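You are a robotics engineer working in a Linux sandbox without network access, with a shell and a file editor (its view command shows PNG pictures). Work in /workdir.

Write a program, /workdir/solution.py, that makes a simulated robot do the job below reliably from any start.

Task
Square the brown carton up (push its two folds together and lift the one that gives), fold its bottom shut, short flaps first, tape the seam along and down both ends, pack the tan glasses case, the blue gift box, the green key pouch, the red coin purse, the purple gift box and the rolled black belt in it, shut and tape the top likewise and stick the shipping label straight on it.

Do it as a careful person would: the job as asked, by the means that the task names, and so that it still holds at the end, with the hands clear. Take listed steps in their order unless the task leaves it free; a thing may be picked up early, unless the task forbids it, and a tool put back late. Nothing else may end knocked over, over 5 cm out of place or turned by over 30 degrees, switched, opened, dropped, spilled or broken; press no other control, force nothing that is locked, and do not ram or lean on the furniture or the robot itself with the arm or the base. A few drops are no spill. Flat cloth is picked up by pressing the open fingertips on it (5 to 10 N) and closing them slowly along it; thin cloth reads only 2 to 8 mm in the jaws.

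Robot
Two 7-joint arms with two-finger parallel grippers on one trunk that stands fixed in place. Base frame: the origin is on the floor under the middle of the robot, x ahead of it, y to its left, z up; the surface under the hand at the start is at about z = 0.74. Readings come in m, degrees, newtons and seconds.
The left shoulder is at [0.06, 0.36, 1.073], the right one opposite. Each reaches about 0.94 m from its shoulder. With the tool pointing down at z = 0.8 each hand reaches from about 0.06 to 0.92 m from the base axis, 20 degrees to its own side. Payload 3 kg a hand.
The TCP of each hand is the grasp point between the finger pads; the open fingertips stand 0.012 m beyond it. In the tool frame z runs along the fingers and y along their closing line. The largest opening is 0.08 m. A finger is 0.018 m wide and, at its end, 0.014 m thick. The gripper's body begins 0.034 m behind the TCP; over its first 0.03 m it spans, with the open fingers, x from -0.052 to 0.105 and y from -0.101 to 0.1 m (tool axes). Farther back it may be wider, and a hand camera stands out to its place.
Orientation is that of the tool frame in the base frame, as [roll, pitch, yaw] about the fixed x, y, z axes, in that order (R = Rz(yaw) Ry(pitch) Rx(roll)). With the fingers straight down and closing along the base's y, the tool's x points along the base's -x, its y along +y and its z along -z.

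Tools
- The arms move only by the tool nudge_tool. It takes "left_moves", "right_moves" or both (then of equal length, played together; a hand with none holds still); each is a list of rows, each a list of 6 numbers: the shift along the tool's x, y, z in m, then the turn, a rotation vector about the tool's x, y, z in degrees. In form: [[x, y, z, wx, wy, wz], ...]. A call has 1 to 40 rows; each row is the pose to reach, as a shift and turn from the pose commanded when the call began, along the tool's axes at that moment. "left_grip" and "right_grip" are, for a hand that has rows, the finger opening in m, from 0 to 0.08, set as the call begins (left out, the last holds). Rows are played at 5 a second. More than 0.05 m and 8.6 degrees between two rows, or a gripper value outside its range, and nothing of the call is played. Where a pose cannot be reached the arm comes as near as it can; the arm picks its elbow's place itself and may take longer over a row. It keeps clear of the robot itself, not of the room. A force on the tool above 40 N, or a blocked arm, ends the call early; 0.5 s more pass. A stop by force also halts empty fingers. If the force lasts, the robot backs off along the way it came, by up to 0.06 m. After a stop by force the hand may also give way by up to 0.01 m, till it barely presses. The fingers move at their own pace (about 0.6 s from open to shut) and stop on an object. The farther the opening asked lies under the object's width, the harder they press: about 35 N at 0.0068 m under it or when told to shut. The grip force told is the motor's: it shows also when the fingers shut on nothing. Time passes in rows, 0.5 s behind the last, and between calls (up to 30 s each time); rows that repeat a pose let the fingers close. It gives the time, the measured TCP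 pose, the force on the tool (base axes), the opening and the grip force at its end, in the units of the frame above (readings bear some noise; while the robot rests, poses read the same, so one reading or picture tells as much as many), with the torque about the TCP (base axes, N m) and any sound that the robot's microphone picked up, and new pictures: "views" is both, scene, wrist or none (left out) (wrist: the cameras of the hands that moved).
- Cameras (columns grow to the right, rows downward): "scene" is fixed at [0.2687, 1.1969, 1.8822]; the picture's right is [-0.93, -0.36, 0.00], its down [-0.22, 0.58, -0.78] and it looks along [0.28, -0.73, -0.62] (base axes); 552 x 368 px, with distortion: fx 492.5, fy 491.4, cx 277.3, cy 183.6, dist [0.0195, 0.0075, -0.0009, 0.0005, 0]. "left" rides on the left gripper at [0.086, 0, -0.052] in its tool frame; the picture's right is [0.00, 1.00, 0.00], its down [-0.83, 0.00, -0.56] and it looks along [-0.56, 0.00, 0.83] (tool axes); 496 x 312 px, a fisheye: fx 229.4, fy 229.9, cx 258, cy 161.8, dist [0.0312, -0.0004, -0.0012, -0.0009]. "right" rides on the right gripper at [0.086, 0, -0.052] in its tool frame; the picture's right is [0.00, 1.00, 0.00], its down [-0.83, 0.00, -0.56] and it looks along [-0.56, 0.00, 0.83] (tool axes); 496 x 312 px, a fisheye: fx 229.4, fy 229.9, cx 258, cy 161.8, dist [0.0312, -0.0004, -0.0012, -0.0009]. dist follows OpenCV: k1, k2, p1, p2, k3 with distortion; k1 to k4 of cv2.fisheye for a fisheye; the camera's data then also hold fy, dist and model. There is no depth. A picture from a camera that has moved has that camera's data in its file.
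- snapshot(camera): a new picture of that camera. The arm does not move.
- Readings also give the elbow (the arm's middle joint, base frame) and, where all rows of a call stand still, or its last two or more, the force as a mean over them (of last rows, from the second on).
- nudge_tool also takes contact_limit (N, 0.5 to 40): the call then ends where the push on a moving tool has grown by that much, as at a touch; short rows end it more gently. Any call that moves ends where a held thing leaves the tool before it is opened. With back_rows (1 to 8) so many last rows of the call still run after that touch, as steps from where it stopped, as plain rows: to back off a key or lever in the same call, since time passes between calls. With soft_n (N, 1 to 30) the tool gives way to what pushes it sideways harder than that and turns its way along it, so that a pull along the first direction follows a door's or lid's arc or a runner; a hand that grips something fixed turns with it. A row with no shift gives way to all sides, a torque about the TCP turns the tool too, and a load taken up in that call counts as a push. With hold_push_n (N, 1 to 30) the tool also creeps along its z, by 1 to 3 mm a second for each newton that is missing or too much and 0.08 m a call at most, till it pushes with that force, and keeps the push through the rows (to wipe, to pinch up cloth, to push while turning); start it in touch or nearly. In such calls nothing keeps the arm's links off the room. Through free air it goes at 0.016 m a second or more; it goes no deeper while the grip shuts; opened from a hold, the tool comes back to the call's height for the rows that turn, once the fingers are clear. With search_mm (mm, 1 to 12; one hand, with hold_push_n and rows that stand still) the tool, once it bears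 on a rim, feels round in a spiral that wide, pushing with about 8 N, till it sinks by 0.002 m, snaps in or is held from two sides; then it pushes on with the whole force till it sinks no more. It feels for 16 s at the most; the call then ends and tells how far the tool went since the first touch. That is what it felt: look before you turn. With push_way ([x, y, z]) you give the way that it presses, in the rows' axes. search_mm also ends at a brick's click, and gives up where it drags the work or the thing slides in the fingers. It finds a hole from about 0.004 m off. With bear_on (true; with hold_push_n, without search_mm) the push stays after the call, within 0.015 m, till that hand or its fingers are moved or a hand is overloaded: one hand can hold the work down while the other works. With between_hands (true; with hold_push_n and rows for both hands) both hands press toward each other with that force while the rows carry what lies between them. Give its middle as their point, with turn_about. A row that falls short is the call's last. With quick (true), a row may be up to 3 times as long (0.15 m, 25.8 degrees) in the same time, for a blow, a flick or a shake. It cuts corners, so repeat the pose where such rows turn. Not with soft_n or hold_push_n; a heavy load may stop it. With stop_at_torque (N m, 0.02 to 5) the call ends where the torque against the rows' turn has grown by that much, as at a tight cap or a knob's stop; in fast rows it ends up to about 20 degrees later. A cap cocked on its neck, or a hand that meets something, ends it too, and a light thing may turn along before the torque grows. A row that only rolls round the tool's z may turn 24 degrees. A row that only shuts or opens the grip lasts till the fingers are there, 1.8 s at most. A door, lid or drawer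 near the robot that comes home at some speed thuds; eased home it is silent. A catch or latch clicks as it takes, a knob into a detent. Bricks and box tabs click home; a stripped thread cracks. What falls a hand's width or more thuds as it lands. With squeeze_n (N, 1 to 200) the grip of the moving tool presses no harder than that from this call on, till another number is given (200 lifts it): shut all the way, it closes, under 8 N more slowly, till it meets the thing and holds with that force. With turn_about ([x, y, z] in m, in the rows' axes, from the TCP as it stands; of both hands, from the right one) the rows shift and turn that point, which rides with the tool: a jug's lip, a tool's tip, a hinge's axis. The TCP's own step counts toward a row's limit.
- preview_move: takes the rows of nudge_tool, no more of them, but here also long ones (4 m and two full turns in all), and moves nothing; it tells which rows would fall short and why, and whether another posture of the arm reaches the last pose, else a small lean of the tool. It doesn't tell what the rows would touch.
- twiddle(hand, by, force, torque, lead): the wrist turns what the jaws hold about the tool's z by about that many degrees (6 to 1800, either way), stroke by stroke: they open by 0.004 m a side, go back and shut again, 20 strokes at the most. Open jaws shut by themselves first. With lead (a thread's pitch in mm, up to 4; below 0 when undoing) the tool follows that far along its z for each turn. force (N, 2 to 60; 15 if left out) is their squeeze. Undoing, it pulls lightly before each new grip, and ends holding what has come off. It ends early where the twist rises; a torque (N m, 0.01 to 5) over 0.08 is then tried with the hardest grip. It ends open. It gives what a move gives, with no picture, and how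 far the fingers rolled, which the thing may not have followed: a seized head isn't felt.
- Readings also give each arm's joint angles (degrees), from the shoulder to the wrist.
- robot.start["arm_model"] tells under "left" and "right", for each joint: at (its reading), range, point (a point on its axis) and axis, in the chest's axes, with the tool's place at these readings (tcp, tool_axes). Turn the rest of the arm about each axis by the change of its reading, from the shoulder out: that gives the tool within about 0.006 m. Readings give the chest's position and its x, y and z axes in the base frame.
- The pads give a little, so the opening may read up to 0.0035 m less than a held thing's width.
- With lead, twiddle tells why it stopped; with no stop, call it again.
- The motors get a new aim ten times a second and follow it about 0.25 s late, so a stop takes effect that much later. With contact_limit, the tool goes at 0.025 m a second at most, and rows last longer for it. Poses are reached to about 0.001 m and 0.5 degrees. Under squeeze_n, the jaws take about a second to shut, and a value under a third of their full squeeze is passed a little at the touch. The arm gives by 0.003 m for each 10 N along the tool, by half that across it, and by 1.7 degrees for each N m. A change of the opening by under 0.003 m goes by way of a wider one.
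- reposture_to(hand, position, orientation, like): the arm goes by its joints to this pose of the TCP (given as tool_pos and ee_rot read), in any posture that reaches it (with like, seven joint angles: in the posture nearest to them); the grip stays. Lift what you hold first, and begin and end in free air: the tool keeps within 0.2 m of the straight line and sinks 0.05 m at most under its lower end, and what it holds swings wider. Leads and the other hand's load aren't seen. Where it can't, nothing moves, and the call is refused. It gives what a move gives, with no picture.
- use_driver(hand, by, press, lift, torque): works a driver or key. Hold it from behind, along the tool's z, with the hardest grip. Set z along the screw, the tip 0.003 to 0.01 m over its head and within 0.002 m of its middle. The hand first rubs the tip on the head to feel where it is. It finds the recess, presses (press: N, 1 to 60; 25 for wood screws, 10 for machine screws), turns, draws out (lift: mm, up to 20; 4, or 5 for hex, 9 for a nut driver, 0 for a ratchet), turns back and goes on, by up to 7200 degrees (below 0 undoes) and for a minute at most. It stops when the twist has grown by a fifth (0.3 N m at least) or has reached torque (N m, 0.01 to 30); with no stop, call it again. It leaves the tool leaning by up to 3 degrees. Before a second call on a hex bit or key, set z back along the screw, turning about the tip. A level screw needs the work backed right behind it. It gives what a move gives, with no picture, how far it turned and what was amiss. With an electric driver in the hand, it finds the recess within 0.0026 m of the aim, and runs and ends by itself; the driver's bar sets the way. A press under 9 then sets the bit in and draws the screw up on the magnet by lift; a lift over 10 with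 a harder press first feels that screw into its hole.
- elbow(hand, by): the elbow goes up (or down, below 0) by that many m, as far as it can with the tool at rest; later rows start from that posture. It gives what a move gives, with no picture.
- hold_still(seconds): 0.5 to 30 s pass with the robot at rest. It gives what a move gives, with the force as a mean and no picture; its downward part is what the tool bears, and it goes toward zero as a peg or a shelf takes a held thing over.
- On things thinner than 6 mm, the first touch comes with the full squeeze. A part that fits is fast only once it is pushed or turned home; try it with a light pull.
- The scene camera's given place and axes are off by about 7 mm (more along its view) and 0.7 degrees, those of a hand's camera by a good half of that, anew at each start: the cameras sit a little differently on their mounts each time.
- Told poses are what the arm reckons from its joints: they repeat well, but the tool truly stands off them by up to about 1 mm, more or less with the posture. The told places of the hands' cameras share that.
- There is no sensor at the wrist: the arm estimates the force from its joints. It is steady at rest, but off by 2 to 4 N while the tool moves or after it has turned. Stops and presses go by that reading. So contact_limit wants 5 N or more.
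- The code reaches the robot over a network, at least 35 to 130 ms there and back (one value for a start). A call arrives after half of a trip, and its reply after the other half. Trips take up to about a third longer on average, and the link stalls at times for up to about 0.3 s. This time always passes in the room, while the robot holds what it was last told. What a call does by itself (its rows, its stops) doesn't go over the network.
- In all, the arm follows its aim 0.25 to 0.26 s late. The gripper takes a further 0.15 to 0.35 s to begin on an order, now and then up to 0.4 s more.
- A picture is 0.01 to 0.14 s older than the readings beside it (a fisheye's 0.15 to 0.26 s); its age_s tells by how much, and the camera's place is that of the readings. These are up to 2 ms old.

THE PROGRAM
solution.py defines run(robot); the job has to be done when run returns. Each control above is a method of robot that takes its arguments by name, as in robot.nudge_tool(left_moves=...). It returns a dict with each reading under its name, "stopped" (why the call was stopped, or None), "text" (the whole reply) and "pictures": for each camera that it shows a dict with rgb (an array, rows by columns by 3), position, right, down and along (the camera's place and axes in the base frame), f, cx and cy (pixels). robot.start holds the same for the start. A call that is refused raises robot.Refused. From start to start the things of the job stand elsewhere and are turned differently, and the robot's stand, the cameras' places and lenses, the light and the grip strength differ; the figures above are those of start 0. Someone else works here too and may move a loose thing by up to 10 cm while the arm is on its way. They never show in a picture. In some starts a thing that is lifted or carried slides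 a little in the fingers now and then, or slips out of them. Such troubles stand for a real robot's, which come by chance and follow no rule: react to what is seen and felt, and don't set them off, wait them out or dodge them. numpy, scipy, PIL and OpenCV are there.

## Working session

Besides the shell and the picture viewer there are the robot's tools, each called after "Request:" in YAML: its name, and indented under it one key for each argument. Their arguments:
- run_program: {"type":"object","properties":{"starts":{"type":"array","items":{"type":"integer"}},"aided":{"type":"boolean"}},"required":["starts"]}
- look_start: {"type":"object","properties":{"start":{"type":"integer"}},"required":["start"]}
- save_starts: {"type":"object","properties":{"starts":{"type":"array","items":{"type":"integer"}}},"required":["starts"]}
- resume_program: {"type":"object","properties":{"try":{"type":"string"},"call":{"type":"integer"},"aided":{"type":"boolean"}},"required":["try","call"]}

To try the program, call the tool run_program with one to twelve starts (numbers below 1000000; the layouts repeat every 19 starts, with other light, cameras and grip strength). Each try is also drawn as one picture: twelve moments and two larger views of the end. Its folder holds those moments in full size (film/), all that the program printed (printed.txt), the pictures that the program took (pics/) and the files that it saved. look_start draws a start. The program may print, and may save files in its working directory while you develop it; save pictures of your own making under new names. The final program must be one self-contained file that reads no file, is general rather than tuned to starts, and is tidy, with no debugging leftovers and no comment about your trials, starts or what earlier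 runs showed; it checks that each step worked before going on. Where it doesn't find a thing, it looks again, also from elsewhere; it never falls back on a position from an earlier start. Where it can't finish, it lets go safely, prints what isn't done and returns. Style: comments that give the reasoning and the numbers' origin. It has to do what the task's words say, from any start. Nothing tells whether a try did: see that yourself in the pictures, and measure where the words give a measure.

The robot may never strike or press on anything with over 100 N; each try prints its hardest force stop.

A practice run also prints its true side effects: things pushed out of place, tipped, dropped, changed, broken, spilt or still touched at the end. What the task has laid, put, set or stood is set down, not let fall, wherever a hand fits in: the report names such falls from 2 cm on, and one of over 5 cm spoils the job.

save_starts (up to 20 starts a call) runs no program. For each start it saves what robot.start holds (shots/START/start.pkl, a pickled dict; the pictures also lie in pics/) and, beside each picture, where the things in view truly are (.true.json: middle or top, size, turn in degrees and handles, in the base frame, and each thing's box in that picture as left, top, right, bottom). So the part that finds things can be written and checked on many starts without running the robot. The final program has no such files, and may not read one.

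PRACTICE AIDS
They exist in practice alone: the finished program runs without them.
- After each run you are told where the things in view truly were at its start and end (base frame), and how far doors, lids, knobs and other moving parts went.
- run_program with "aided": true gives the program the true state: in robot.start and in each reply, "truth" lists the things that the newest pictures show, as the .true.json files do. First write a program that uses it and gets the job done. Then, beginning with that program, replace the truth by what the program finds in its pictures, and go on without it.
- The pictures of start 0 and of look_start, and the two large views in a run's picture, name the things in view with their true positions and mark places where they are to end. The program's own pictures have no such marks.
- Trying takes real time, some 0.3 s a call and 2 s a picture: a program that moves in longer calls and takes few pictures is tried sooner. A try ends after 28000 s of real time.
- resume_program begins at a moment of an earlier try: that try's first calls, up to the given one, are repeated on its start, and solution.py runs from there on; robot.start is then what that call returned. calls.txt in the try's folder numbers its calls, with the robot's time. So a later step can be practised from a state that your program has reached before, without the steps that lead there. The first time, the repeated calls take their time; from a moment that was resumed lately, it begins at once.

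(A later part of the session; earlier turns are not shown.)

Request:
run_program:
  starts: [304,305,306,307,308,309,310,311,312,313]

```text
start 304: the program ran to its end; ended at 787 s after 319 calls; force stops 0; side effects: none; picture: runs/072_start304/film.png
truly, at the start (base frame, m): tan glasses case middle [0.753, 0.232, 0.756], turned 85.0 degrees; brown carton inside top [0.665, 0.004, 0.828], turned -105.0 degrees; blue gift box middle [0.856, -0.623, 0.751], turned 150.0 degrees; green key pouch middle [0.818, -0.505, 0.751], turned -62.0 degrees; red coin purse middle [0.904, -0.104, 0.752], turned -137.0 degrees; purple gift box middle [0.62, -0.58, 0.754], turned 58.0 degrees; rolled black belt middle [0.667, 0.213, 0.755], turned -47.0 degrees; shipping label middle [0.876, 0.267, 0.815], turned -102.0 degrees; brown carton right bottom flap middle [0.568, -0.182, 0.745], turned to -0.0 degrees (shut 90.0, open 0.0); brown carton back bottom flap middle [0.573, -0.147, 0.752], turned to 0.0 degrees (shut 90.0, open 0.0); brown carton right wall middle [0.655, -0.205, 0.745], turned to 2.0 degrees (shut 90.0, open 0.0); brown carton back wall middle [0.664, -0.171, 0.752], turned to 178.0 degrees (shut 90.0, open 0.0); brown carton right top flap middle [0.742, -0.228, 0.745], turned to -0.0 degrees (shut 90.0, open 0.0); brown carton left bottom flap middle [0.63, 0.05, 0.749], turned to 0.0 degrees (shut 90.0, open 0.0); brown carton back top flap middle [0.755, -0.195, 0.752], turned to 0.0 degrees (shut 90.0, open 0.0); red tape gun middle [0.784, -0.36, 0.769], turned -8.0 degrees
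truly, at the end (base frame, m): brown carton middle [0.624, -0.077, 0.876], turned -13.0 degrees; tan glasses case middle [0.723, 0.344, 0.756], turned 85.0 degrees; brown carton inside top [0.644, 0.008, 0.921], turned -13.0 degrees; blue gift box middle [0.856, -0.623, 0.751], turned 150.0 degrees; green key pouch middle [0.818, -0.505, 0.751], turned -62.0 degrees; red coin purse middle [0.68, -0.451, 0.752], turned -90.0 degrees; purple gift box middle [0.62, -0.58, 0.754], turned 58.0 degrees; rolled black belt middle [0.623, 0.263, 0.755], turned -56.0 degrees; shipping label middle [0.876, 0.267, 0.815], turned -102.0 degrees; brown carton back bottom flap middle [0.662, 0.058, 0.954], turned to 52.0 degrees (shut 90.0, open 0.0); brown carton front bottom flap middle [0.632, -0.043, 0.954], turned to 52.2 degrees (shut 90.0, open 0.0); brown carton back wall middle [0.67, 0.091, 0.876], turned to 92.3 degrees (shut 90.0, open 0.0); brown carton left bottom flap middle [0.57, 0.024, 0.922], turned to 91.7 degrees (shut 90.0, open 0.0); red tape gun middle [0.774, -0.349, 0.769], turned -6.0 degrees; brown carton left wall middle [0.529, 0.035, 0.876], turned to 87.7 degrees (shut 90.0, open 0.0); brown carton front top flap middle [0.624, -0.076, 0.783], turned to 1.3 degrees (shut 90.0, open 0.0)
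truly, parts that move: brown carton right bottom flap turns from 90 (shut) to 0 (open) degrees: -0 at the start, -0 to 150.7 on the way, 91.6 at the end; brown carton back bottom flap turns from 90 (shut) to 0 (open) degrees: 0 at the start, 0 to 88.1 on the way, 52 at the end; brown carton right wall turns from 90 (shut) to 0 (open) degrees: 2 at the start, 2 to 132 on the way, 87.7 at the end; brown carton back wall turns from 90 (shut) to 0 (open) degrees: 178 at the start, 48 to 178 on the way, 92.3 at the end; brown carton right top flap turns from 90 (shut) to 0 (open) degrees: -0 at the start, -0 to -0 on the way, 0 at the end; brown carton left bottom flap turns from 90 (shut) to 0 (open) degrees: 0 at the start, 0 to 150.9 on the way, 91.7 at the end; brown carton back top flap turns from 90 (shut) to 0 (open) degrees: 0 at the start, 0 to 0 on the way, 0 at the end; brown carton front bottom flap turns from 90 (shut) to 0 (open) degrees: 0 at the start, -0.3 to 88.4 on the way, 52.2 at the end
Trying to make room round the carton: the hand felt nothing where it was to press.
Trying to tape the bottom: the tape gun has turned in the fingers.
Trying to tape the bottom: the tape gun has turned in the fingers.
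Trying to tape the bottom: the tape gun has turned in the fingers.
Trying to tape the bottom: the tape gun has turned in the fingers.
Trying to tape the bottom: no tape came off the roll on the far wall.
Not done: tape the bottom; turn the carton over; spread the long top flaps; turn the carton for packing; spread the short top flaps; pack the blue gift box; pack the red coin purse; pack the green key pouch; pack the tan glasses case; pack the purple gift box; pack the rolled black belt; fold the short top flaps; turn the top's seam to the robot; fold the long top flaps; tape the top; peel the label off its feeder; lay the label on the top; press the label on; take the hands away

start 305: the program ran to its end; ended at 1276 s after 488 calls; force stops 0; side effects: none; picture: runs/072_start305/film.png
truly, at the start (base frame, m): brown carton middle [0.731, 0.088, 0.742], turned -88.0 degrees; tan glasses case middle [0.614, 0.364, 0.756], turned -32.0 degrees; brown carton inside top [0.686, 0.086, 0.828], turned -88.0 degrees; blue gift box middle [0.786, -0.384, 0.751], turned 0.0 degrees; green key pouch middle [0.627, -0.434, 0.751], turned 93.0 degrees; red coin purse middle [0.825, 0.293, 0.752], turned -173.0 degrees; purple gift box middle [0.922, -0.465, 0.754], turned -127.0 degrees; rolled black belt middle [0.628, 0.246, 0.755], turned -6.0 degrees; shipping label middle [0.79, 0.422, 0.815], turned -105.0 degrees; red tape gun middle [0.731, -0.266, 0.769], turned -4.0 degrees; brown carton left bottom flap middle [0.64, 0.12, 0.749], turned to 0.0 degrees (shut 90.0, open 0.0); brown carton back bottom flap middle [0.643, -0.085, 0.752], turned to 0.0 degrees (shut 90.0, open 0.0); brown carton front bottom flap middle [0.637, 0.084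, 0.742], turned to 0.0 degrees (shut 90.0, open 0.0); brown carton back wall middle [0.737, -0.082, 0.752], turned to 178.0 degrees (shut 90.0, open 0.0); brown carton left wall middle [0.73, 0.123, 0.749], turned to 2.0 degrees (shut 90.0, open 0.0); brown carton back top flap middle [0.831, -0.078, 0.752], turned to 0.0 degrees (shut 90.0, open 0.0)
truly, at the end (base frame, m): brown carton middle [0.629, -0.089, 0.792], turned 168.0 degrees; shipping label middle [0.639, -0.048, 0.845], turned -102.0 degrees; red tape gun middle [0.728, -0.264, 0.769], turned -3.0 degrees; label feeder middle [0.816, 0.415, 0.777], turned -105.0 degrees; brown carton front top flap middle [0.638, -0.047, 0.843], turned to 90.2 degrees (shut 90.0, open 0.0); brown carton back top flap middle [0.652, 0.039, 0.843], turned to 90.0 degrees (shut 90.0, open 0.0); brown carton back wall middle [0.661, 0.081, 0.792], turned to 91.6 degrees (shut 90.0, open 0.0); brown carton right top flap middle [0.568, 0.014, 0.839], turned to 89.9 degrees (shut 90.0, open 0.0)
truly, parts that move: brown carton left bottom flap turns from 90 (shut) to 0 (open) degrees: 0 at the start, 0 to 148.9 on the way, 89.7 at the end; brown carton back bottom flap turns from 90 (shut) to 0 (open) degrees: 0 at the start, 0 to 90.1 on the way, 90 at the end; brown carton front bottom flap turns from 90 (shut) to 0 (open) degrees: 0 at the start, -0.1 to 90.3 on the way, 90 at the end; brown carton back wall turns from 90 (shut) to 0 (open) degrees: 178 at the start, 48.6 to 178 on the way, 91.6 at the end; brown carton left wall turns from 90 (shut) to 0 (open) degrees: 2 at the start, 2 to 131.4 on the way, 88.4 at the end; brown carton back top flap turns from 90 (shut) to 0 (open) degrees: 0 at the start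, -66.8 to 90.2 on the way, 90 at the end; brown carton left top flap turns from 90 (shut) to 0 (open) degrees: 0 at the start, -67.5 to 142.8 on the way, 89.9 at the end; brown carton right bottom flap turns from 90 (shut) to 0 (open) degrees: -0 at the start, -0 to 148.6 on the way, 89.7 at the end
Done.

start 306: the program ran to its end; ended at 1231 s after 480 calls; force stops 0; side effects: none; picture: runs/072_start306/film.png
truly, at the start (base frame, m): brown carton middle [0.738, 0.035, 0.742], turned -90.0 degrees; tan glasses case middle [0.737, 0.368, 0.756], turned 106.0 degrees; brown carton inside top [0.693, 0.035, 0.828], turned -90.0 degrees; blue gift box middle [0.707, -0.547, 0.751], turned -17.0 degrees; green key pouch middle [0.595, -0.501, 0.751], turned 97.0 degrees; red coin purse middle [0.735, 0.24, 0.752], turned -167.0 degrees; purple gift box middle [0.88, -0.517, 0.754], turned 151.0 degrees; rolled black belt middle [0.64, 0.277, 0.755], turned 103.0 degrees; shipping label middle [0.848, 0.3, 0.815], turned -90.0 degrees; brown carton back bottom flap middle [0.644, -0.135, 0.752], turned to 0.0 degrees (shut 90.0, open 0.0); red tape gun middle [0.752, -0.35, 0.769], turned 0.0 degrees; brown carton back wall middle [0.738, -0.135, 0.752], turned to 178.0 degrees (shut 90.0, open 0.0); brown carton left bottom flap middle [0.648, 0.07, 0.749], turned to 0.0 degrees (shut 90.0, open 0.0); brown carton left wall middle [0.738, 0.07, 0.749], turned to 2.0 degrees (shut 90.0, open 0.0); brown carton back top flap middle [0.832, -0.135, 0.752], turned to 0.0 degrees (shut 90.0, open 0.0); brown carton front bottom flap middle [0.644, 0.035, 0.742], turned to 0.0 degrees (shut 90.0, open 0.0)
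truly, at the end (base frame, m): brown carton middle [0.633, -0.089, 0.792], turned 168.0 degrees; shipping label middle [0.641, -0.047, 0.845], turned -102.0 degrees; red tape gun middle [0.749, -0.345, 0.769], turned 1.0 degrees; brown carton front top flap middle [0.642, -0.047, 0.843], turned to 90.2 degrees (shut 90.0, open 0.0); brown carton back top flap middle [0.655, 0.039, 0.843], turned to 89.9 degrees (shut 90.0, open 0.0); brown carton back wall middle [0.664, 0.081, 0.792], turned to 91.7 degrees (shut 90.0, open 0.0); brown carton right top flap middle [0.572, 0.013, 0.839], turned to 89.9 degrees (shut 90.0, open 0.0); label feeder middle [0.874, 0.3, 0.777], turned -90.0 degrees
truly, parts that move: brown carton back bottom flap turns from 90 (shut) to 0 (open) degrees: 0 at the start, 0 to 90 on the way, 90 at the end; brown carton back wall turns from 90 (shut) to 0 (open) degrees: 178 at the start, 48.3 to 178 on the way, 91.7 at the end; brown carton left bottom flap turns from 90 (shut) to 0 (open) degrees: 0 at the start, 0 to 150.2 on the way, 89.7 at the end; brown carton left wall turns from 90 (shut) to 0 (open) degrees: 2 at the start, 2 to 131.7 on the way, 88.3 at the end; brown carton back top flap turns from 90 (shut) to 0 (open) degrees: 0 at the start, -68.1 to 90.1 on the way, 89.9 at the end; brown carton front bottom flap turns from 90 (shut) to 0 (open) degrees: 0 at the start, 0 to 90.3 on the way, 90 at the end; brown carton left top flap turns from 90 (shut) to 0 (open) degrees: 0 at the start, -69.2 to 142.7 on the way, 89.9 at the end; brown carton right bottom flap turns from 90 (shut) to 0 (open) degrees: -0 at the start, -0 to 149.6 on the way, 89.7 at the end
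Trying to pack the blue gift box: the load slipped out of the fingers.
Done.

start 307: the program ran to its end; ended at 1189 s after 457 calls; force stops 0; side effects: none; picture: runs/072_start307/film.png
truly, at the start (base frame, m): brown carton middle [0.738, 0.035, 0.742], turned -90.0 degrees; tan glasses case middle [0.579, 0.37, 0.756], turned 104.0 degrees; brown carton inside top [0.693, 0.035, 0.828], turned -90.0 degrees; blue gift box middle [0.787, -0.57, 0.751], turned 24.0 degrees; green key pouch middle [0.662, -0.498, 0.751], turned -73.0 degrees; red coin purse middle [0.751, 0.237, 0.752], turned -62.0 degrees; purple gift box middle [0.914, -0.513, 0.754], turned -142.0 degrees; rolled black belt middle [0.689, 0.413, 0.755], turned 122.0 degrees; shipping label middle [0.848, 0.3, 0.815], turned -90.0 degrees; brown carton back bottom flap middle [0.644, -0.135, 0.752], turned to 0.0 degrees (shut 90.0, open 0.0); red tape gun middle [0.752, -0.35, 0.769], turned 0.0 degrees; brown carton left bottom flap middle [0.648, 0.07, 0.749], turned to 0.0 degrees (shut 90.0, open 0.0); brown carton front bottom flap middle [0.644, 0.035, 0.742], turned to 0.0 degrees (shut 90.0, open 0.0); brown carton back wall middle [0.738, -0.135, 0.752], turned to 178.0 degrees (shut 90.0, open 0.0); brown carton left wall middle [0.738, 0.07, 0.749], turned to 2.0 degrees (shut 90.0, open 0.0); brown carton back top flap middle [0.832, -0.135, 0.752], turned to 0.0 degrees (shut 90.0, open 0.0)
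truly, at the end (base frame, m): brown carton middle [0.633, -0.09, 0.792], turned 168.0 degrees; shipping label middle [0.636, -0.045, 0.845], turned -102.0 degrees; red tape gun middle [0.744, -0.348, 0.769], turned 0.0 degrees; brown carton front top flap middle [0.642, -0.047, 0.843], turned to 90.2 degrees (shut 90.0, open 0.0); brown carton back top flap middle [0.655, 0.039, 0.843], turned to 90.0 degrees (shut 90.0, open 0.0); brown carton back wall middle [0.664, 0.081, 0.792], turned to 91.7 degrees (shut 90.0, open 0.0); brown carton right top flap middle [0.572, 0.013, 0.839], turned to 89.9 degrees (shut 90.0, open 0.0); label feeder middle [0.874, 0.3, 0.777], turned -90.0 degrees
truly, parts that move: brown carton back bottom flap turns from 90 (shut) to 0 (open) degrees: 0 at the start, 0 to 90.3 on the way, 90 at the end; brown carton left bottom flap turns from 90 (shut) to 0 (open) degrees: 0 at the start, 0 to 149.8 on the way, 89.7 at the end; brown carton front bottom flap turns from 90 (shut) to 0 (open) degrees: 0 at the start, 0 to 90.3 on the way, 90 at the end; brown carton back wall turns from 90 (shut) to 0 (open) degrees: 178 at the start, 47.8 to 178 on the way, 91.7 at the end; brown carton left wall turns from 90 (shut) to 0 (open) degrees: 2 at the start, 2 to 132.2 on the way, 88.3 at the end; brown carton back top flap turns from 90 (shut) to 0 (open) degrees: 0 at the start, -67.8 to 90.2 on the way, 90 at the end; brown carton left top flap turns from 90 (shut) to 0 (open) degrees: 0 at the start, -69 to 142.8 on the way, 89.9 at the end; brown carton right bottom flap turns from 90 (shut) to 0 (open) degrees: -0 at the start, -0 to 149.1 on the way, 89.7 at the end
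Done.

start 308: the program ran to its end; ended at 1235 s after 488 calls; force stops 0; side effects: none; picture: runs/072_start308/film.png
truly, at the start (base frame, m): brown carton middle [0.652, 0.251, 0.742], turned -68.0 degrees; tan glasses case middle [0.719, 0.694, 0.756], turned -99.0 degrees; brown carton inside top [0.61, 0.234, 0.828], turned -68.0 degrees; blue gift box middle [0.772, -0.292, 0.751], turned 25.0 degrees; green key pouch middle [0.603, -0.247, 0.751], turned -114.0 degrees; red coin purse middle [0.626, 0.457, 0.752], turned 143.0 degrees; purple gift box middle [0.926, -0.238, 0.754], turned 44.0 degrees; rolled black belt middle [0.87, 0.68, 0.755], turned 101.0 degrees; shipping label middle [0.839, 0.538, 0.815], turned -97.0 degrees; brown carton back bottom flap middle [0.629, 0.058, 0.752], turned to 0.0 degrees (shut 90.0, open 0.0); brown carton back wall middle [0.716, 0.093, 0.752], turned to 178.0 degrees (shut 90.0, open 0.0); brown carton front bottom flap middle [0.565, 0.215, 0.742], turned to 0.0 degrees (shut 90.0, open 0.0); brown carton left bottom flap middle [0.555, 0.249, 0.749], turned to 0.0 degrees (shut 90.0, open 0.0); red tape gun middle [0.755, -0.088, 0.769], turned -8.0 degrees; brown carton back top flap middle [0.803, 0.129, 0.752], turned to 0.0 degrees (shut 90.0, open 0.0); brown carton left wall middle [0.638, 0.283, 0.749], turned to 2.0 degrees (shut 90.0, open 0.0)
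truly, at the end (base frame, m): brown carton middle [0.619, 0.071, 0.792], turned 174.0 degrees; shipping label middle [0.622, 0.114, 0.845], turned -96.0 degrees; brown carton back top flap middle [0.628, 0.201, 0.843], turned to 90.0 degrees (shut 90.0, open 0.0); brown carton right top flap middle [0.548, 0.167, 0.839], turned to 89.9 degrees (shut 90.0, open 0.0); brown carton back wall middle [0.633, 0.244, 0.792], turned to 91.8 degrees (shut 90.0, open 0.0); brown carton right wall middle [0.505, 0.171, 0.792], turned to 88.2 degrees (shut 90.0, open 0.0); brown carton front top flap middle [0.624, 0.114, 0.843], turned to 90.2 degrees (shut 90.0, open 0.0); brown carton left top flap middle [0.704, 0.148, 0.839], turned to 89.9 degrees (shut 90.0, open 0.0); brown carton left wall middle [0.747, 0.145, 0.792], turned to 88.2 degrees (shut 90.0, open 0.0)
truly, parts that move: brown carton back bottom flap turns from 90 (shut) to 0 (open) degrees: 0 at the start, 0 to 90.1 on the way, 90 at the end; brown carton back wall turns from 90 (shut) to 0 (open) degrees: 178 at the start, 47.9 to 178 on the way, 91.8 at the end; brown carton front bottom flap turns from 90 (shut) to 0 (open) degrees: 0 at the start, 0 to 90.3 on the way, 90 at the end; brown carton left bottom flap turns from 90 (shut) to 0 (open) degrees: 0 at the start, 0 to 149.3 on the way, 89.7 at the end; brown carton back top flap turns from 90 (shut) to 0 (open) degrees: 0 at the start, -67 to 90.3 on the way, 90 at the end; brown carton left wall turns from 90 (shut) to 0 (open) degrees: 2 at the start, 2 to 132.1 on the way, 88.2 at the end; brown carton left top flap turns from 90 (shut) to 0 (open) degrees: 0 at the start, -68.4 to 142.7 on the way, 89.9 at the end; brown carton front top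 flap turns from 90 (shut) to 0 (open) degrees: 0 at the start, -67.3 to 90.3 on the way, 90.2 at the end
Trying to lay the label on the top: a hand could not reach its pose.
Done.

start 309: the program ran to its end; ended at 1482 s after 606 calls; force stops 0; side effects: none; picture: runs/072_start309/film.png
truly, at the start (base frame, m): brown carton middle [0.743, 0.198, 0.742], turned -98.0 degrees; tan glasses case middle [0.701, 0.576, 0.756], turned 5.0 degrees; brown carton inside top [0.699, 0.204, 0.828], turned -98.0 degrees; blue gift box middle [0.823, -0.374, 0.751], turned -111.0 degrees; green key pouch middle [0.696, -0.303, 0.751], turned -1.0 degrees; red coin purse middle [0.74, 0.378, 0.752], turned -2.0 degrees; purple gift box middle [0.921, -0.34, 0.754], turned -179.0 degrees; rolled black belt middle [0.63, 0.402, 0.755], turned -79.0 degrees; shipping label middle [0.868, 0.401, 0.815], turned -89.0 degrees; brown carton back bottom flap middle [0.627, 0.042, 0.752], turned to 0.0 degrees (shut 90.0, open 0.0); brown carton back wall middle [0.72, 0.029, 0.752], turned to 178.0 degrees (shut 90.0, open 0.0); brown carton left bottom flap middle [0.659, 0.245, 0.749], turned to 0.0 degrees (shut 90.0, open 0.0); brown carton front bottom flap middle [0.65, 0.21, 0.742], turned to 0.0 degrees (shut 90.0, open 0.0); red tape gun middle [0.725, -0.173, 0.769], turned 5.0 degrees; brown carton left wall middle [0.748, 0.232, 0.749], turned to 2.0 degrees (shut 90.0, open 0.0); brown carton back top flap middle [0.813, 0.017, 0.752], turned to 0.0 degrees (shut 90.0, open 0.0)
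truly, at the end (base frame, m): brown carton middle [0.629, -0.018, 0.792], turned 171.0 degrees; shipping label middle [0.633, 0.025, 0.845], turned -100.0 degrees; brown carton back top flap middle [0.645, 0.111, 0.843], turned to 89.9 degrees (shut 90.0, open 0.0); brown carton back wall middle [0.652, 0.154, 0.792], turned to 91.8 degrees (shut 90.0, open 0.0); brown carton right top flap middle [0.563, 0.082, 0.839], turned to 89.9 degrees (shut 90.0, open 0.0); brown carton right wall middle [0.521, 0.087, 0.792], turned to 88.2 degrees (shut 90.0, open 0.0); red tape gun middle [0.721, -0.169, 0.769], turned 6.0 degrees; brown carton front top flap middle [0.636, 0.024, 0.843], turned to 90.2 degrees (shut 90.0, open 0.0); brown carton left top flap middle [0.718, 0.054, 0.839], turned to 89.9 degrees (shut 90.0, open 0.0)
truly, parts that move: brown carton back bottom flap turns from 90 (shut) to 0 (open) degrees: 0 at the start, 0 to 90 on the way, 90 at the end; brown carton back wall turns from 90 (shut) to 0 (open) degrees: 178 at the start, 47.9 to 178 on the way, 91.8 at the end; brown carton left bottom flap turns from 90 (shut) to 0 (open) degrees: 0 at the start, 0 to 149.7 on the way, 89.7 at the end; brown carton front bottom flap turns from 90 (shut) to 0 (open) degrees: 0 at the start, -0.2 to 90.3 on the way, 90 at the end; brown carton left wall turns from 90 (shut) to 0 (open) degrees: 2 at the start, 2 to 132.1 on the way, 88.2 at the end; brown carton back top flap turns from 90 (shut) to 0 (open) degrees: 0 at the start, -67.1 to 90.1 on the way, 89.9 at the end; brown carton front top flap turns from 90 (shut) to 0 (open) degrees: 0 at the start, -67.4 to 90.3 on the way, 90.2 at the end; brown carton right bottom flap turns from 90 (shut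) to 0 (open) degrees: -0 at the start, -0 to 150.3 on the way, 89.7 at the end
Trying to tape the bottom: the load slipped out of the fingers.
Trying to pack the tan glasses case: the load slipped out of the fingers.
Trying to pack the purple gift box: the load slipped out of the fingers.
Trying to pack the purple gift box: the hand felt nothing where it was to press.
Done.

start 310: the program ran to its end; ended at 1220 s after 462 calls; force stops 0; side effects: none; picture: runs/072_start310/film.png
truly, at the start (base frame, m): tan glasses case middle [0.776, 0.438, 0.756], turned -165.0 degrees; brown carton inside top [0.641, 0.072, 0.829], turned -84.0 degrees; blue gift box middle [0.78, -0.519, 0.751], turned -72.0 degrees; green key pouch middle [0.922, -0.529, 0.751], turned -146.0 degrees; red coin purse middle [0.74, 0.288, 0.752], turned 73.0 degrees; purple gift box middle [0.613, -0.515, 0.754], turned 82.0 degrees; rolled black belt middle [0.65, 0.301, 0.755], turned 53.0 degrees; shipping label middle [0.847, 0.284, 0.815], turned -89.0 degrees; brown carton left bottom flap middle [0.593, 0.103, 0.749], turned to 0.0 degrees (shut 90.0, open 0.0); brown carton front bottom flap middle [0.592, 0.067, 0.742], turned to 0.0 degrees (shut 90.0, open 0.0); brown carton left wall middle [0.682, 0.112, 0.749], turned to 2.0 degrees (shut 90.0, open 0.0); brown carton back bottom flap middle [0.609, -0.102, 0.752], turned to 0.0 degrees (shut 90.0, open 0.0); brown carton left top flap middle [0.772, 0.12, 0.749], turned to 0.0 degrees (shut 90.0, open 0.0); red tape gun middle [0.722, -0.28, 0.769], turned 15.0 degrees; brown carton back wall middle [0.702, -0.092, 0.752], turned to 178.0 degrees (shut 90.0, open 0.0); brown carton front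 top flap middle [0.779, 0.086, 0.742], turned to 0.0 degrees (shut 90.0, open 0.0)
truly, at the end (base frame, m): brown carton middle [0.637, -0.089, 0.792], turned 169.0 degrees; shipping label middle [0.641, -0.047, 0.845], turned -101.0 degrees; red tape gun middle [0.718, -0.278, 0.769], turned 15.0 degrees; brown carton front top flap middle [0.645, -0.046, 0.843], turned to 90.2 degrees (shut 90.0, open 0.0); brown carton back top flap middle [0.657, 0.04, 0.843], turned to 90.1 degrees (shut 90.0, open 0.0); brown carton back wall middle [0.665, 0.083, 0.792], turned to 91.8 degrees (shut 90.0, open 0.0); brown carton right top flap middle [0.574, 0.013, 0.839], turned to 89.9 degrees (shut 90.0, open 0.0); label feeder middle [0.873, 0.284, 0.777], turned -89.0 degrees
truly, parts that move: brown carton left bottom flap turns from 90 (shut) to 0 (open) degrees: 0 at the start, 0 to 150.6 on the way, 89.7 at the end; brown carton front bottom flap turns from 90 (shut) to 0 (open) degrees: 0 at the start, 0 to 90.3 on the way, 90 at the end; brown carton left wall turns from 90 (shut) to 0 (open) degrees: 2 at the start, 2 to 132.5 on the way, 88.2 at the end; brown carton back bottom flap turns from 90 (shut) to 0 (open) degrees: 0 at the start, 0 to 90.2 on the way, 90 at the end; brown carton left top flap turns from 90 (shut) to 0 (open) degrees: 0 at the start, -68.7 to 142.7 on the way, 89.9 at the end; brown carton back wall turns from 90 (shut) to 0 (open) degrees: 178 at the start, 47.5 to 178 on the way, 91.8 at the end; brown carton front top flap turns from 90 (shut) to 0 (open) degrees: 0 at the start, -67.7 to 90.3 on the way, 90.2 at the end; brown carton back top flap turns from 90 (shut) to 0 (open) degrees: 0 at the start, -67.1 to 90.3 on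 the way, 90.1 at the end
Done.

start 311: the program ran to its end; ended at 1191 s after 457 calls; force stops 0; side effects: none; picture: runs/072_start311/film.png
truly, at the start (base frame, m): brown carton middle [0.648, 0.231, 0.742], turned -72.0 degrees; tan glasses case middle [0.84, 0.696, 0.756], turned -89.0 degrees; brown carton inside top [0.605, 0.217, 0.828], turned -72.0 degrees; blue gift box middle [0.772, -0.286, 0.751], turned -13.0 degrees; green key pouch middle [0.649, -0.262, 0.751], turned -54.0 degrees; red coin purse middle [0.608, 0.428, 0.752], turned -59.0 degrees; purple gift box middle [0.935, -0.232, 0.754], turned -110.0 degrees; rolled black belt middle [0.664, 0.572, 0.755], turned -11.0 degrees; shipping label middle [0.873, 0.543, 0.815], turned -118.0 degrees; brown carton left bottom flap middle [0.552, 0.237, 0.749], turned to 0.0 degrees (shut 90.0, open 0.0); brown carton back bottom flap middle [0.61, 0.04, 0.752], turned to 0.0 degrees (shut 90.0, open 0.0); brown carton back wall middle [0.699, 0.069, 0.752], turned to 178.0 degrees (shut 90.0, open 0.0); red tape gun middle [0.768, -0.097, 0.769], turned 2.0 degrees; brown carton front bottom flap middle [0.558, 0.202, 0.742], turned to 0.0 degrees (shut 90.0, open 0.0); brown carton left wall middle [0.637, 0.264, 0.749], turned to 2.0 degrees (shut 90.0, open 0.0); brown carton back top flap middle [0.789, 0.097, 0.752], turned to 0.0 degrees (shut 90.0, open 0.0)
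truly, at the end (base frame, m): brown carton middle [0.623, 0.04, 0.792], turned 173.0 degrees; shipping label middle [0.627, 0.081, 0.845], turned -96.0 degrees; brown carton back top flap middle [0.633, 0.17, 0.843], turned to 90.0 degrees (shut 90.0, open 0.0); brown carton back wall middle [0.638, 0.213, 0.792], turned to 91.8 degrees (shut 90.0, open 0.0); brown carton right top flap middle [0.552, 0.136, 0.839], turned to 89.9 degrees (shut 90.0, open 0.0); brown carton right wall middle [0.509, 0.14, 0.792], turned to 88.2 degrees (shut 90.0, open 0.0); brown carton front top flap middle [0.628, 0.083, 0.843], turned to 90.2 degrees (shut 90.0, open 0.0); brown carton left top flap middle [0.708, 0.116, 0.839], turned to 89.9 degrees (shut 90.0, open 0.0); brown carton left wall middle [0.751, 0.112, 0.792], turned to 88.2 degrees (shut 90.0, open 0.0)
truly, parts that move: brown carton left bottom flap turns from 90 (shut) to 0 (open) degrees: 0 at the start, 0 to 151.2 on the way, 89.7 at the end; brown carton back bottom flap turns from 90 (shut) to 0 (open) degrees: 0 at the start, 0 to 90.2 on the way, 90 at the end; brown carton back wall turns from 90 (shut) to 0 (open) degrees: 178 at the start, 48.1 to 178 on the way, 91.8 at the end; brown carton front bottom flap turns from 90 (shut) to 0 (open) degrees: 0 at the start, 0 to 90.3 on the way, 90 at the end; brown carton left wall turns from 90 (shut) to 0 (open) degrees: 2 at the start, 2 to 131.9 on the way, 88.2 at the end; brown carton back top flap turns from 90 (shut) to 0 (open) degrees: 0 at the start, -67.8 to 90.3 on the way, 90 at the end; brown carton left top flap turns from 90 (shut) to 0 (open) degrees: 0 at the start, -67.7 to 142.7 on the way, 89.9 at the end; brown carton front top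 flap turns from 90 (shut) to 0 (open) degrees: 0 at the start, -67.5 to 90.3 on the way, 90.2 at the end
Done.

start 312: the program ran to its end; ended at 1233 s after 461 calls; force stops 0; side effects: none; picture: runs/072_start312/film.png
truly, at the start (base frame, m): tan glasses case middle [0.864, 0.568, 0.756], turned 180.0 degrees; brown carton inside top [0.632, 0.219, 0.828], turned -91.0 degrees; blue gift box middle [0.898, -0.347, 0.751], turned 151.0 degrees; green key pouch middle [0.652, -0.319, 0.751], turned -13.0 degrees; red coin purse middle [0.904, 0.237, 0.752], turned 41.0 degrees; purple gift box middle [0.755, -0.448, 0.754], turned 15.0 degrees; rolled black belt middle [0.666, 0.415, 0.755], turned 123.0 degrees; shipping label middle [0.787, 0.442, 0.815], turned -91.0 degrees; brown carton back bottom flap middle [0.58, 0.05, 0.752], turned to 0.0 degrees (shut 90.0, open 0.0); brown carton back wall middle [0.673, 0.049, 0.752], turned to 178.0 degrees (shut 90.0, open 0.0); red tape gun middle [0.798, -0.173, 0.769], turned 5.0 degrees; brown carton back top flap middle [0.767, 0.047, 0.752], turned to 0.0 degrees (shut 90.0, open 0.0); brown carton left bottom flap middle [0.587, 0.255, 0.749], turned to 0.0 degrees (shut 90.0, open 0.0); brown carton front bottom flap middle [0.582, 0.22, 0.742], turned to 0.0 degrees (shut 90.0, open 0.0); brown carton left wall middle [0.677, 0.254, 0.749], turned to 2.0 degrees (shut 90.0, open 0.0); brown carton left top flap middle [0.767, 0.252, 0.749], turned to 0.0 degrees (shut 90.0, open 0.0)
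truly, at the end (base frame, m): brown carton middle [0.629, -0.048, 0.792], turned 170.0 degrees; shipping label middle [0.636, -0.005, 0.845], turned -100.0 degrees; brown carton back top flap middle [0.647, 0.081, 0.843], turned to 89.8 degrees (shut 90.0, open 0.0); brown carton back wall middle [0.654, 0.124, 0.792], turned to 91.8 degrees (shut 90.0, open 0.0); label feeder middle [0.813, 0.442, 0.777], turned -91.0 degrees; brown carton right top flap middle [0.565, 0.053, 0.839], turned to 89.9 degrees (shut 90.0, open 0.0); brown carton right wall middle [0.522, 0.059, 0.792], turned to 88.2 degrees (shut 90.0, open 0.0); brown carton front top flap middle [0.637, -0.006, 0.843], turned to 90.2 degrees (shut 90.0, open 0.0)
truly, parts that move: brown carton back bottom flap turns from 90 (shut) to 0 (open) degrees: 0 at the start, 0 to 90.2 on the way, 90 at the end; brown carton back wall turns from 90 (shut) to 0 (open) degrees: 178 at the start, 47.7 to 178 on the way, 91.8 at the end; brown carton back top flap turns from 90 (shut) to 0 (open) degrees: 0 at the start, -67.7 to 90 on the way, 89.8 at the end; brown carton left bottom flap turns from 90 (shut) to 0 (open) degrees: 0 at the start, 0 to 150.2 on the way, 89.7 at the end; brown carton front bottom flap turns from 90 (shut) to 0 (open) degrees: 0 at the start, 0 to 90.3 on the way, 90 at the end; brown carton left wall turns from 90 (shut) to 0 (open) degrees: 2 at the start, 2 to 132.3 on the way, 88.2 at the end; brown carton left top flap turns from 90 (shut) to 0 (open) degrees: 0 at the start, -67.8 to 142.8 on the way, 89.9 at the end; brown carton front top flap turns from 90 (shut) to 0 (open) degrees: 0 at the start, -68.2 to 90.3 on the way, 90.2 at the end
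Done.

start 313: the program ran to its end; ended at 1002 s after 356 calls; force stops 0; side effects: none; picture: runs/072_start313/film.png
truly, at the start (base frame, m): tan glasses case middle [0.744, 0.478, 0.756], turned 60.0 degrees; brown carton inside top [0.624, 0.141, 0.828], turned -95.0 degrees; blue gift box middle [0.792, -0.396, 0.751], turned 83.0 degrees; green key pouch middle [0.67, -0.42, 0.751], turned -43.0 degrees; red coin purse middle [0.912, 0.235, 0.752], turned 1.0 degrees; purple gift box middle [0.931, -0.327, 0.754], turned -76.0 degrees; rolled black belt middle [0.623, 0.406, 0.755], turned -162.0 degrees; shipping label middle [0.853, 0.395, 0.815], turned -93.0 degrees; brown carton left bottom flap middle [0.582, 0.18, 0.749], turned to 0.0 degrees (shut 90.0, open 0.0); brown carton left wall middle [0.671, 0.172, 0.749], turned to 2.0 degrees (shut 90.0, open 0.0); brown carton back bottom flap middle [0.56, -0.024, 0.752], turned to 0.0 degrees (shut 90.0, open 0.0); brown carton front bottom flap middle [0.575, 0.145, 0.742], turned to 0.0 degrees (shut 90.0, open 0.0); brown carton back wall middle [0.654, -0.032, 0.752], turned to 178.0 degrees (shut 90.0, open 0.0); brown carton left top flap middle [0.761, 0.164, 0.749], turned to 0.0 degrees (shut 90.0, open 0.0); brown carton front top flap middle [0.762, 0.129, 0.742], turned to 0.0 degrees (shut 90.0, open 0.0); label feeder middle [0.879, 0.393, 0.777], turned -93.0 degrees
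truly, at the end (base frame, m): brown carton middle [0.551, 0.009, 0.792], turned 87.0 degrees; tan glasses case middle [0.64, 0.02, 0.76], turned -1.0 degrees; brown carton inside top [0.638, 0.005, 0.748], turned 87.0 degrees; blue gift box middle [0.642, 0.099, 0.758], turned -1.0 degrees; green key pouch middle [0.639, -0.042, 0.758], turned -1.0 degrees; red coin purse middle [0.636, -0.087, 0.759], turned 179.0 degrees; purple gift box middle [0.931, -0.327, 0.754], turned -76.0 degrees; rolled black belt middle [0.623, 0.406, 0.755], turned -162.0 degrees; shipping label middle [0.853, 0.395, 0.815], turned -93.0 degrees; brown carton right top flap middle [0.645, 0.153, 0.876], turned to -32.2 degrees (shut 90.0, open 0.0); brown carton left top flap middle [0.632, -0.137, 0.876], turned to -32.3 degrees (shut 90.0, open 0.0); brown carton right wall middle [0.645, 0.13, 0.792], turned to 87.7 degrees (shut 90.0, open 0.0); red tape gun middle [0.72, -0.23, 0.769], turned -4.0 degrees; brown carton left wall middle [0.632, -0.114, 0.792], turned to 87.7 degrees (shut 90.0, open 0.0); brown carton front top flap middle [0.529, 0.01, 0.88], turned to -31.9 degrees (shut 90.0, open 0.0); label feeder middle [0.879, 0.393, 0.777], turned -93.0 degrees
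truly, parts that move: brown carton left bottom flap turns from 90 (shut) to 0 (open) degrees: 0 at the start, 0 to 150.3 on the way, 89.9 at the end; brown carton left wall turns from 90 (shut) to 0 (open) degrees: 2 at the start, 2 to 131.6 on the way, 87.7 at the end; brown carton back bottom flap turns from 90 (shut) to 0 (open) degrees: 0 at the start, 0 to 90.2 on the way, 90 at the end; brown carton front bottom flap turns from 90 (shut) to 0 (open) degrees: 0 at the start, -0.1 to 90.3 on the way, 90.1 at the end; brown carton back wall turns from 90 (shut) to 0 (open) degrees: 178 at the start, 48.4 to 178 on the way, 92.3 at the end; brown carton left top flap turns from 90 (shut) to 0 (open) degrees: 0 at the start, -67.5 to 0 on the way, -32.3 at the end; brown carton front top flap turns from 90 (shut) to 0 (open) degrees: 0 at the start, -66.8 to 1 on the way, -31.9 at the end; brown carton back top flap turns from 90 (shut) to 0 (open) degrees: 0 at the start, -67.4 to 1.7 on the way, -32.1 at the end
Trying to pack the red coin purse: the load slipped out of the fingers.
Trying to pack the purple gift box: the fingers cannot get at the purple gift box.
Trying to pack the purple gift box: the fingers cannot get at the purple gift box.
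Trying to pack the purple gift box: the fingers cannot get at the purple gift box.
Trying to pack the purple gift box: the fingers cannot get at the purple gift box.
Trying to pack the purple gift box: the fingers cannot get at the purple gift box.
Not done: pack the purple gift box; pack the rolled black belt; fold the short top flaps; turn the top's seam to the robot; fold the long top flaps; tape the top; peel the label off its feeder; lay the label on the top; press the label on; take the hands away
```

```bash
cd /workdir; wc -l src/*.py; cat runs/072_start304/printed.txt; echo ----; cat runs/072_start313/printed.txt; ls runs/072_start304
```

```text
   124 src/a_geometry.py
   132 src/b_things.py
   248 src/c_vision.py
   213 src/d_arms.py
   152 src/e_motions.py
   317 src/f_plan.py
   190 src/g_bench.py
   827 src/h_job.py
    18 src/mk.py
   123 src/z_debug.py
  2344 total
Trying to make room round the carton: the hand felt nothing where it was to press.
Trying to tape the bottom: the tape gun has turned in the fingers.
Trying to tape the bottom: the tape gun has turned in the fingers.
Trying to tape the bottom: the tape gun has turned in the fingers.
Trying to tape the bottom: the tape gun has turned in the fingers.
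Trying to tape the bottom: no tape came off the roll on the far wall.
Not done: tape the bottom; turn the carton over; spread the long top flaps; turn the carton for packing; spread the short top flaps; pack the blue gift box; pack the red coin purse; pack the green key pouch; pack the tan glasses case; pack the purple gift box; pack the rolled black belt; fold the short top flaps; turn the top's seam to the robot; fold the long top flaps; tape the top; peel the label off its feeder; lay the label on the top; press the label on; take the hands away
----
Trying to pack the red coin purse: the load slipped out of the fingers.
Trying to pack the purple gift box: the fingers cannot get at the purple gift box.
Trying to pack the purple gift box: the fingers cannot get at the purple gift box.
Trying to pack the purple gift box: the fingers cannot get at the purple gift box.
Trying to pack the purple gift box: the fingers cannot get at the purple gift box.
Trying to pack the purple gift box: the fingers cannot get at the purple gift box.
Not done: pack the purple gift box; pack the rolled black belt; fold the short top flaps; turn the top's seam to the robot; fold the long top flaps; tape the top; peel the label off its feeder; lay the label on the top; press the label on; take the hands away
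calls.txt
film
film.png
pics
printed.txt
solution.py
```

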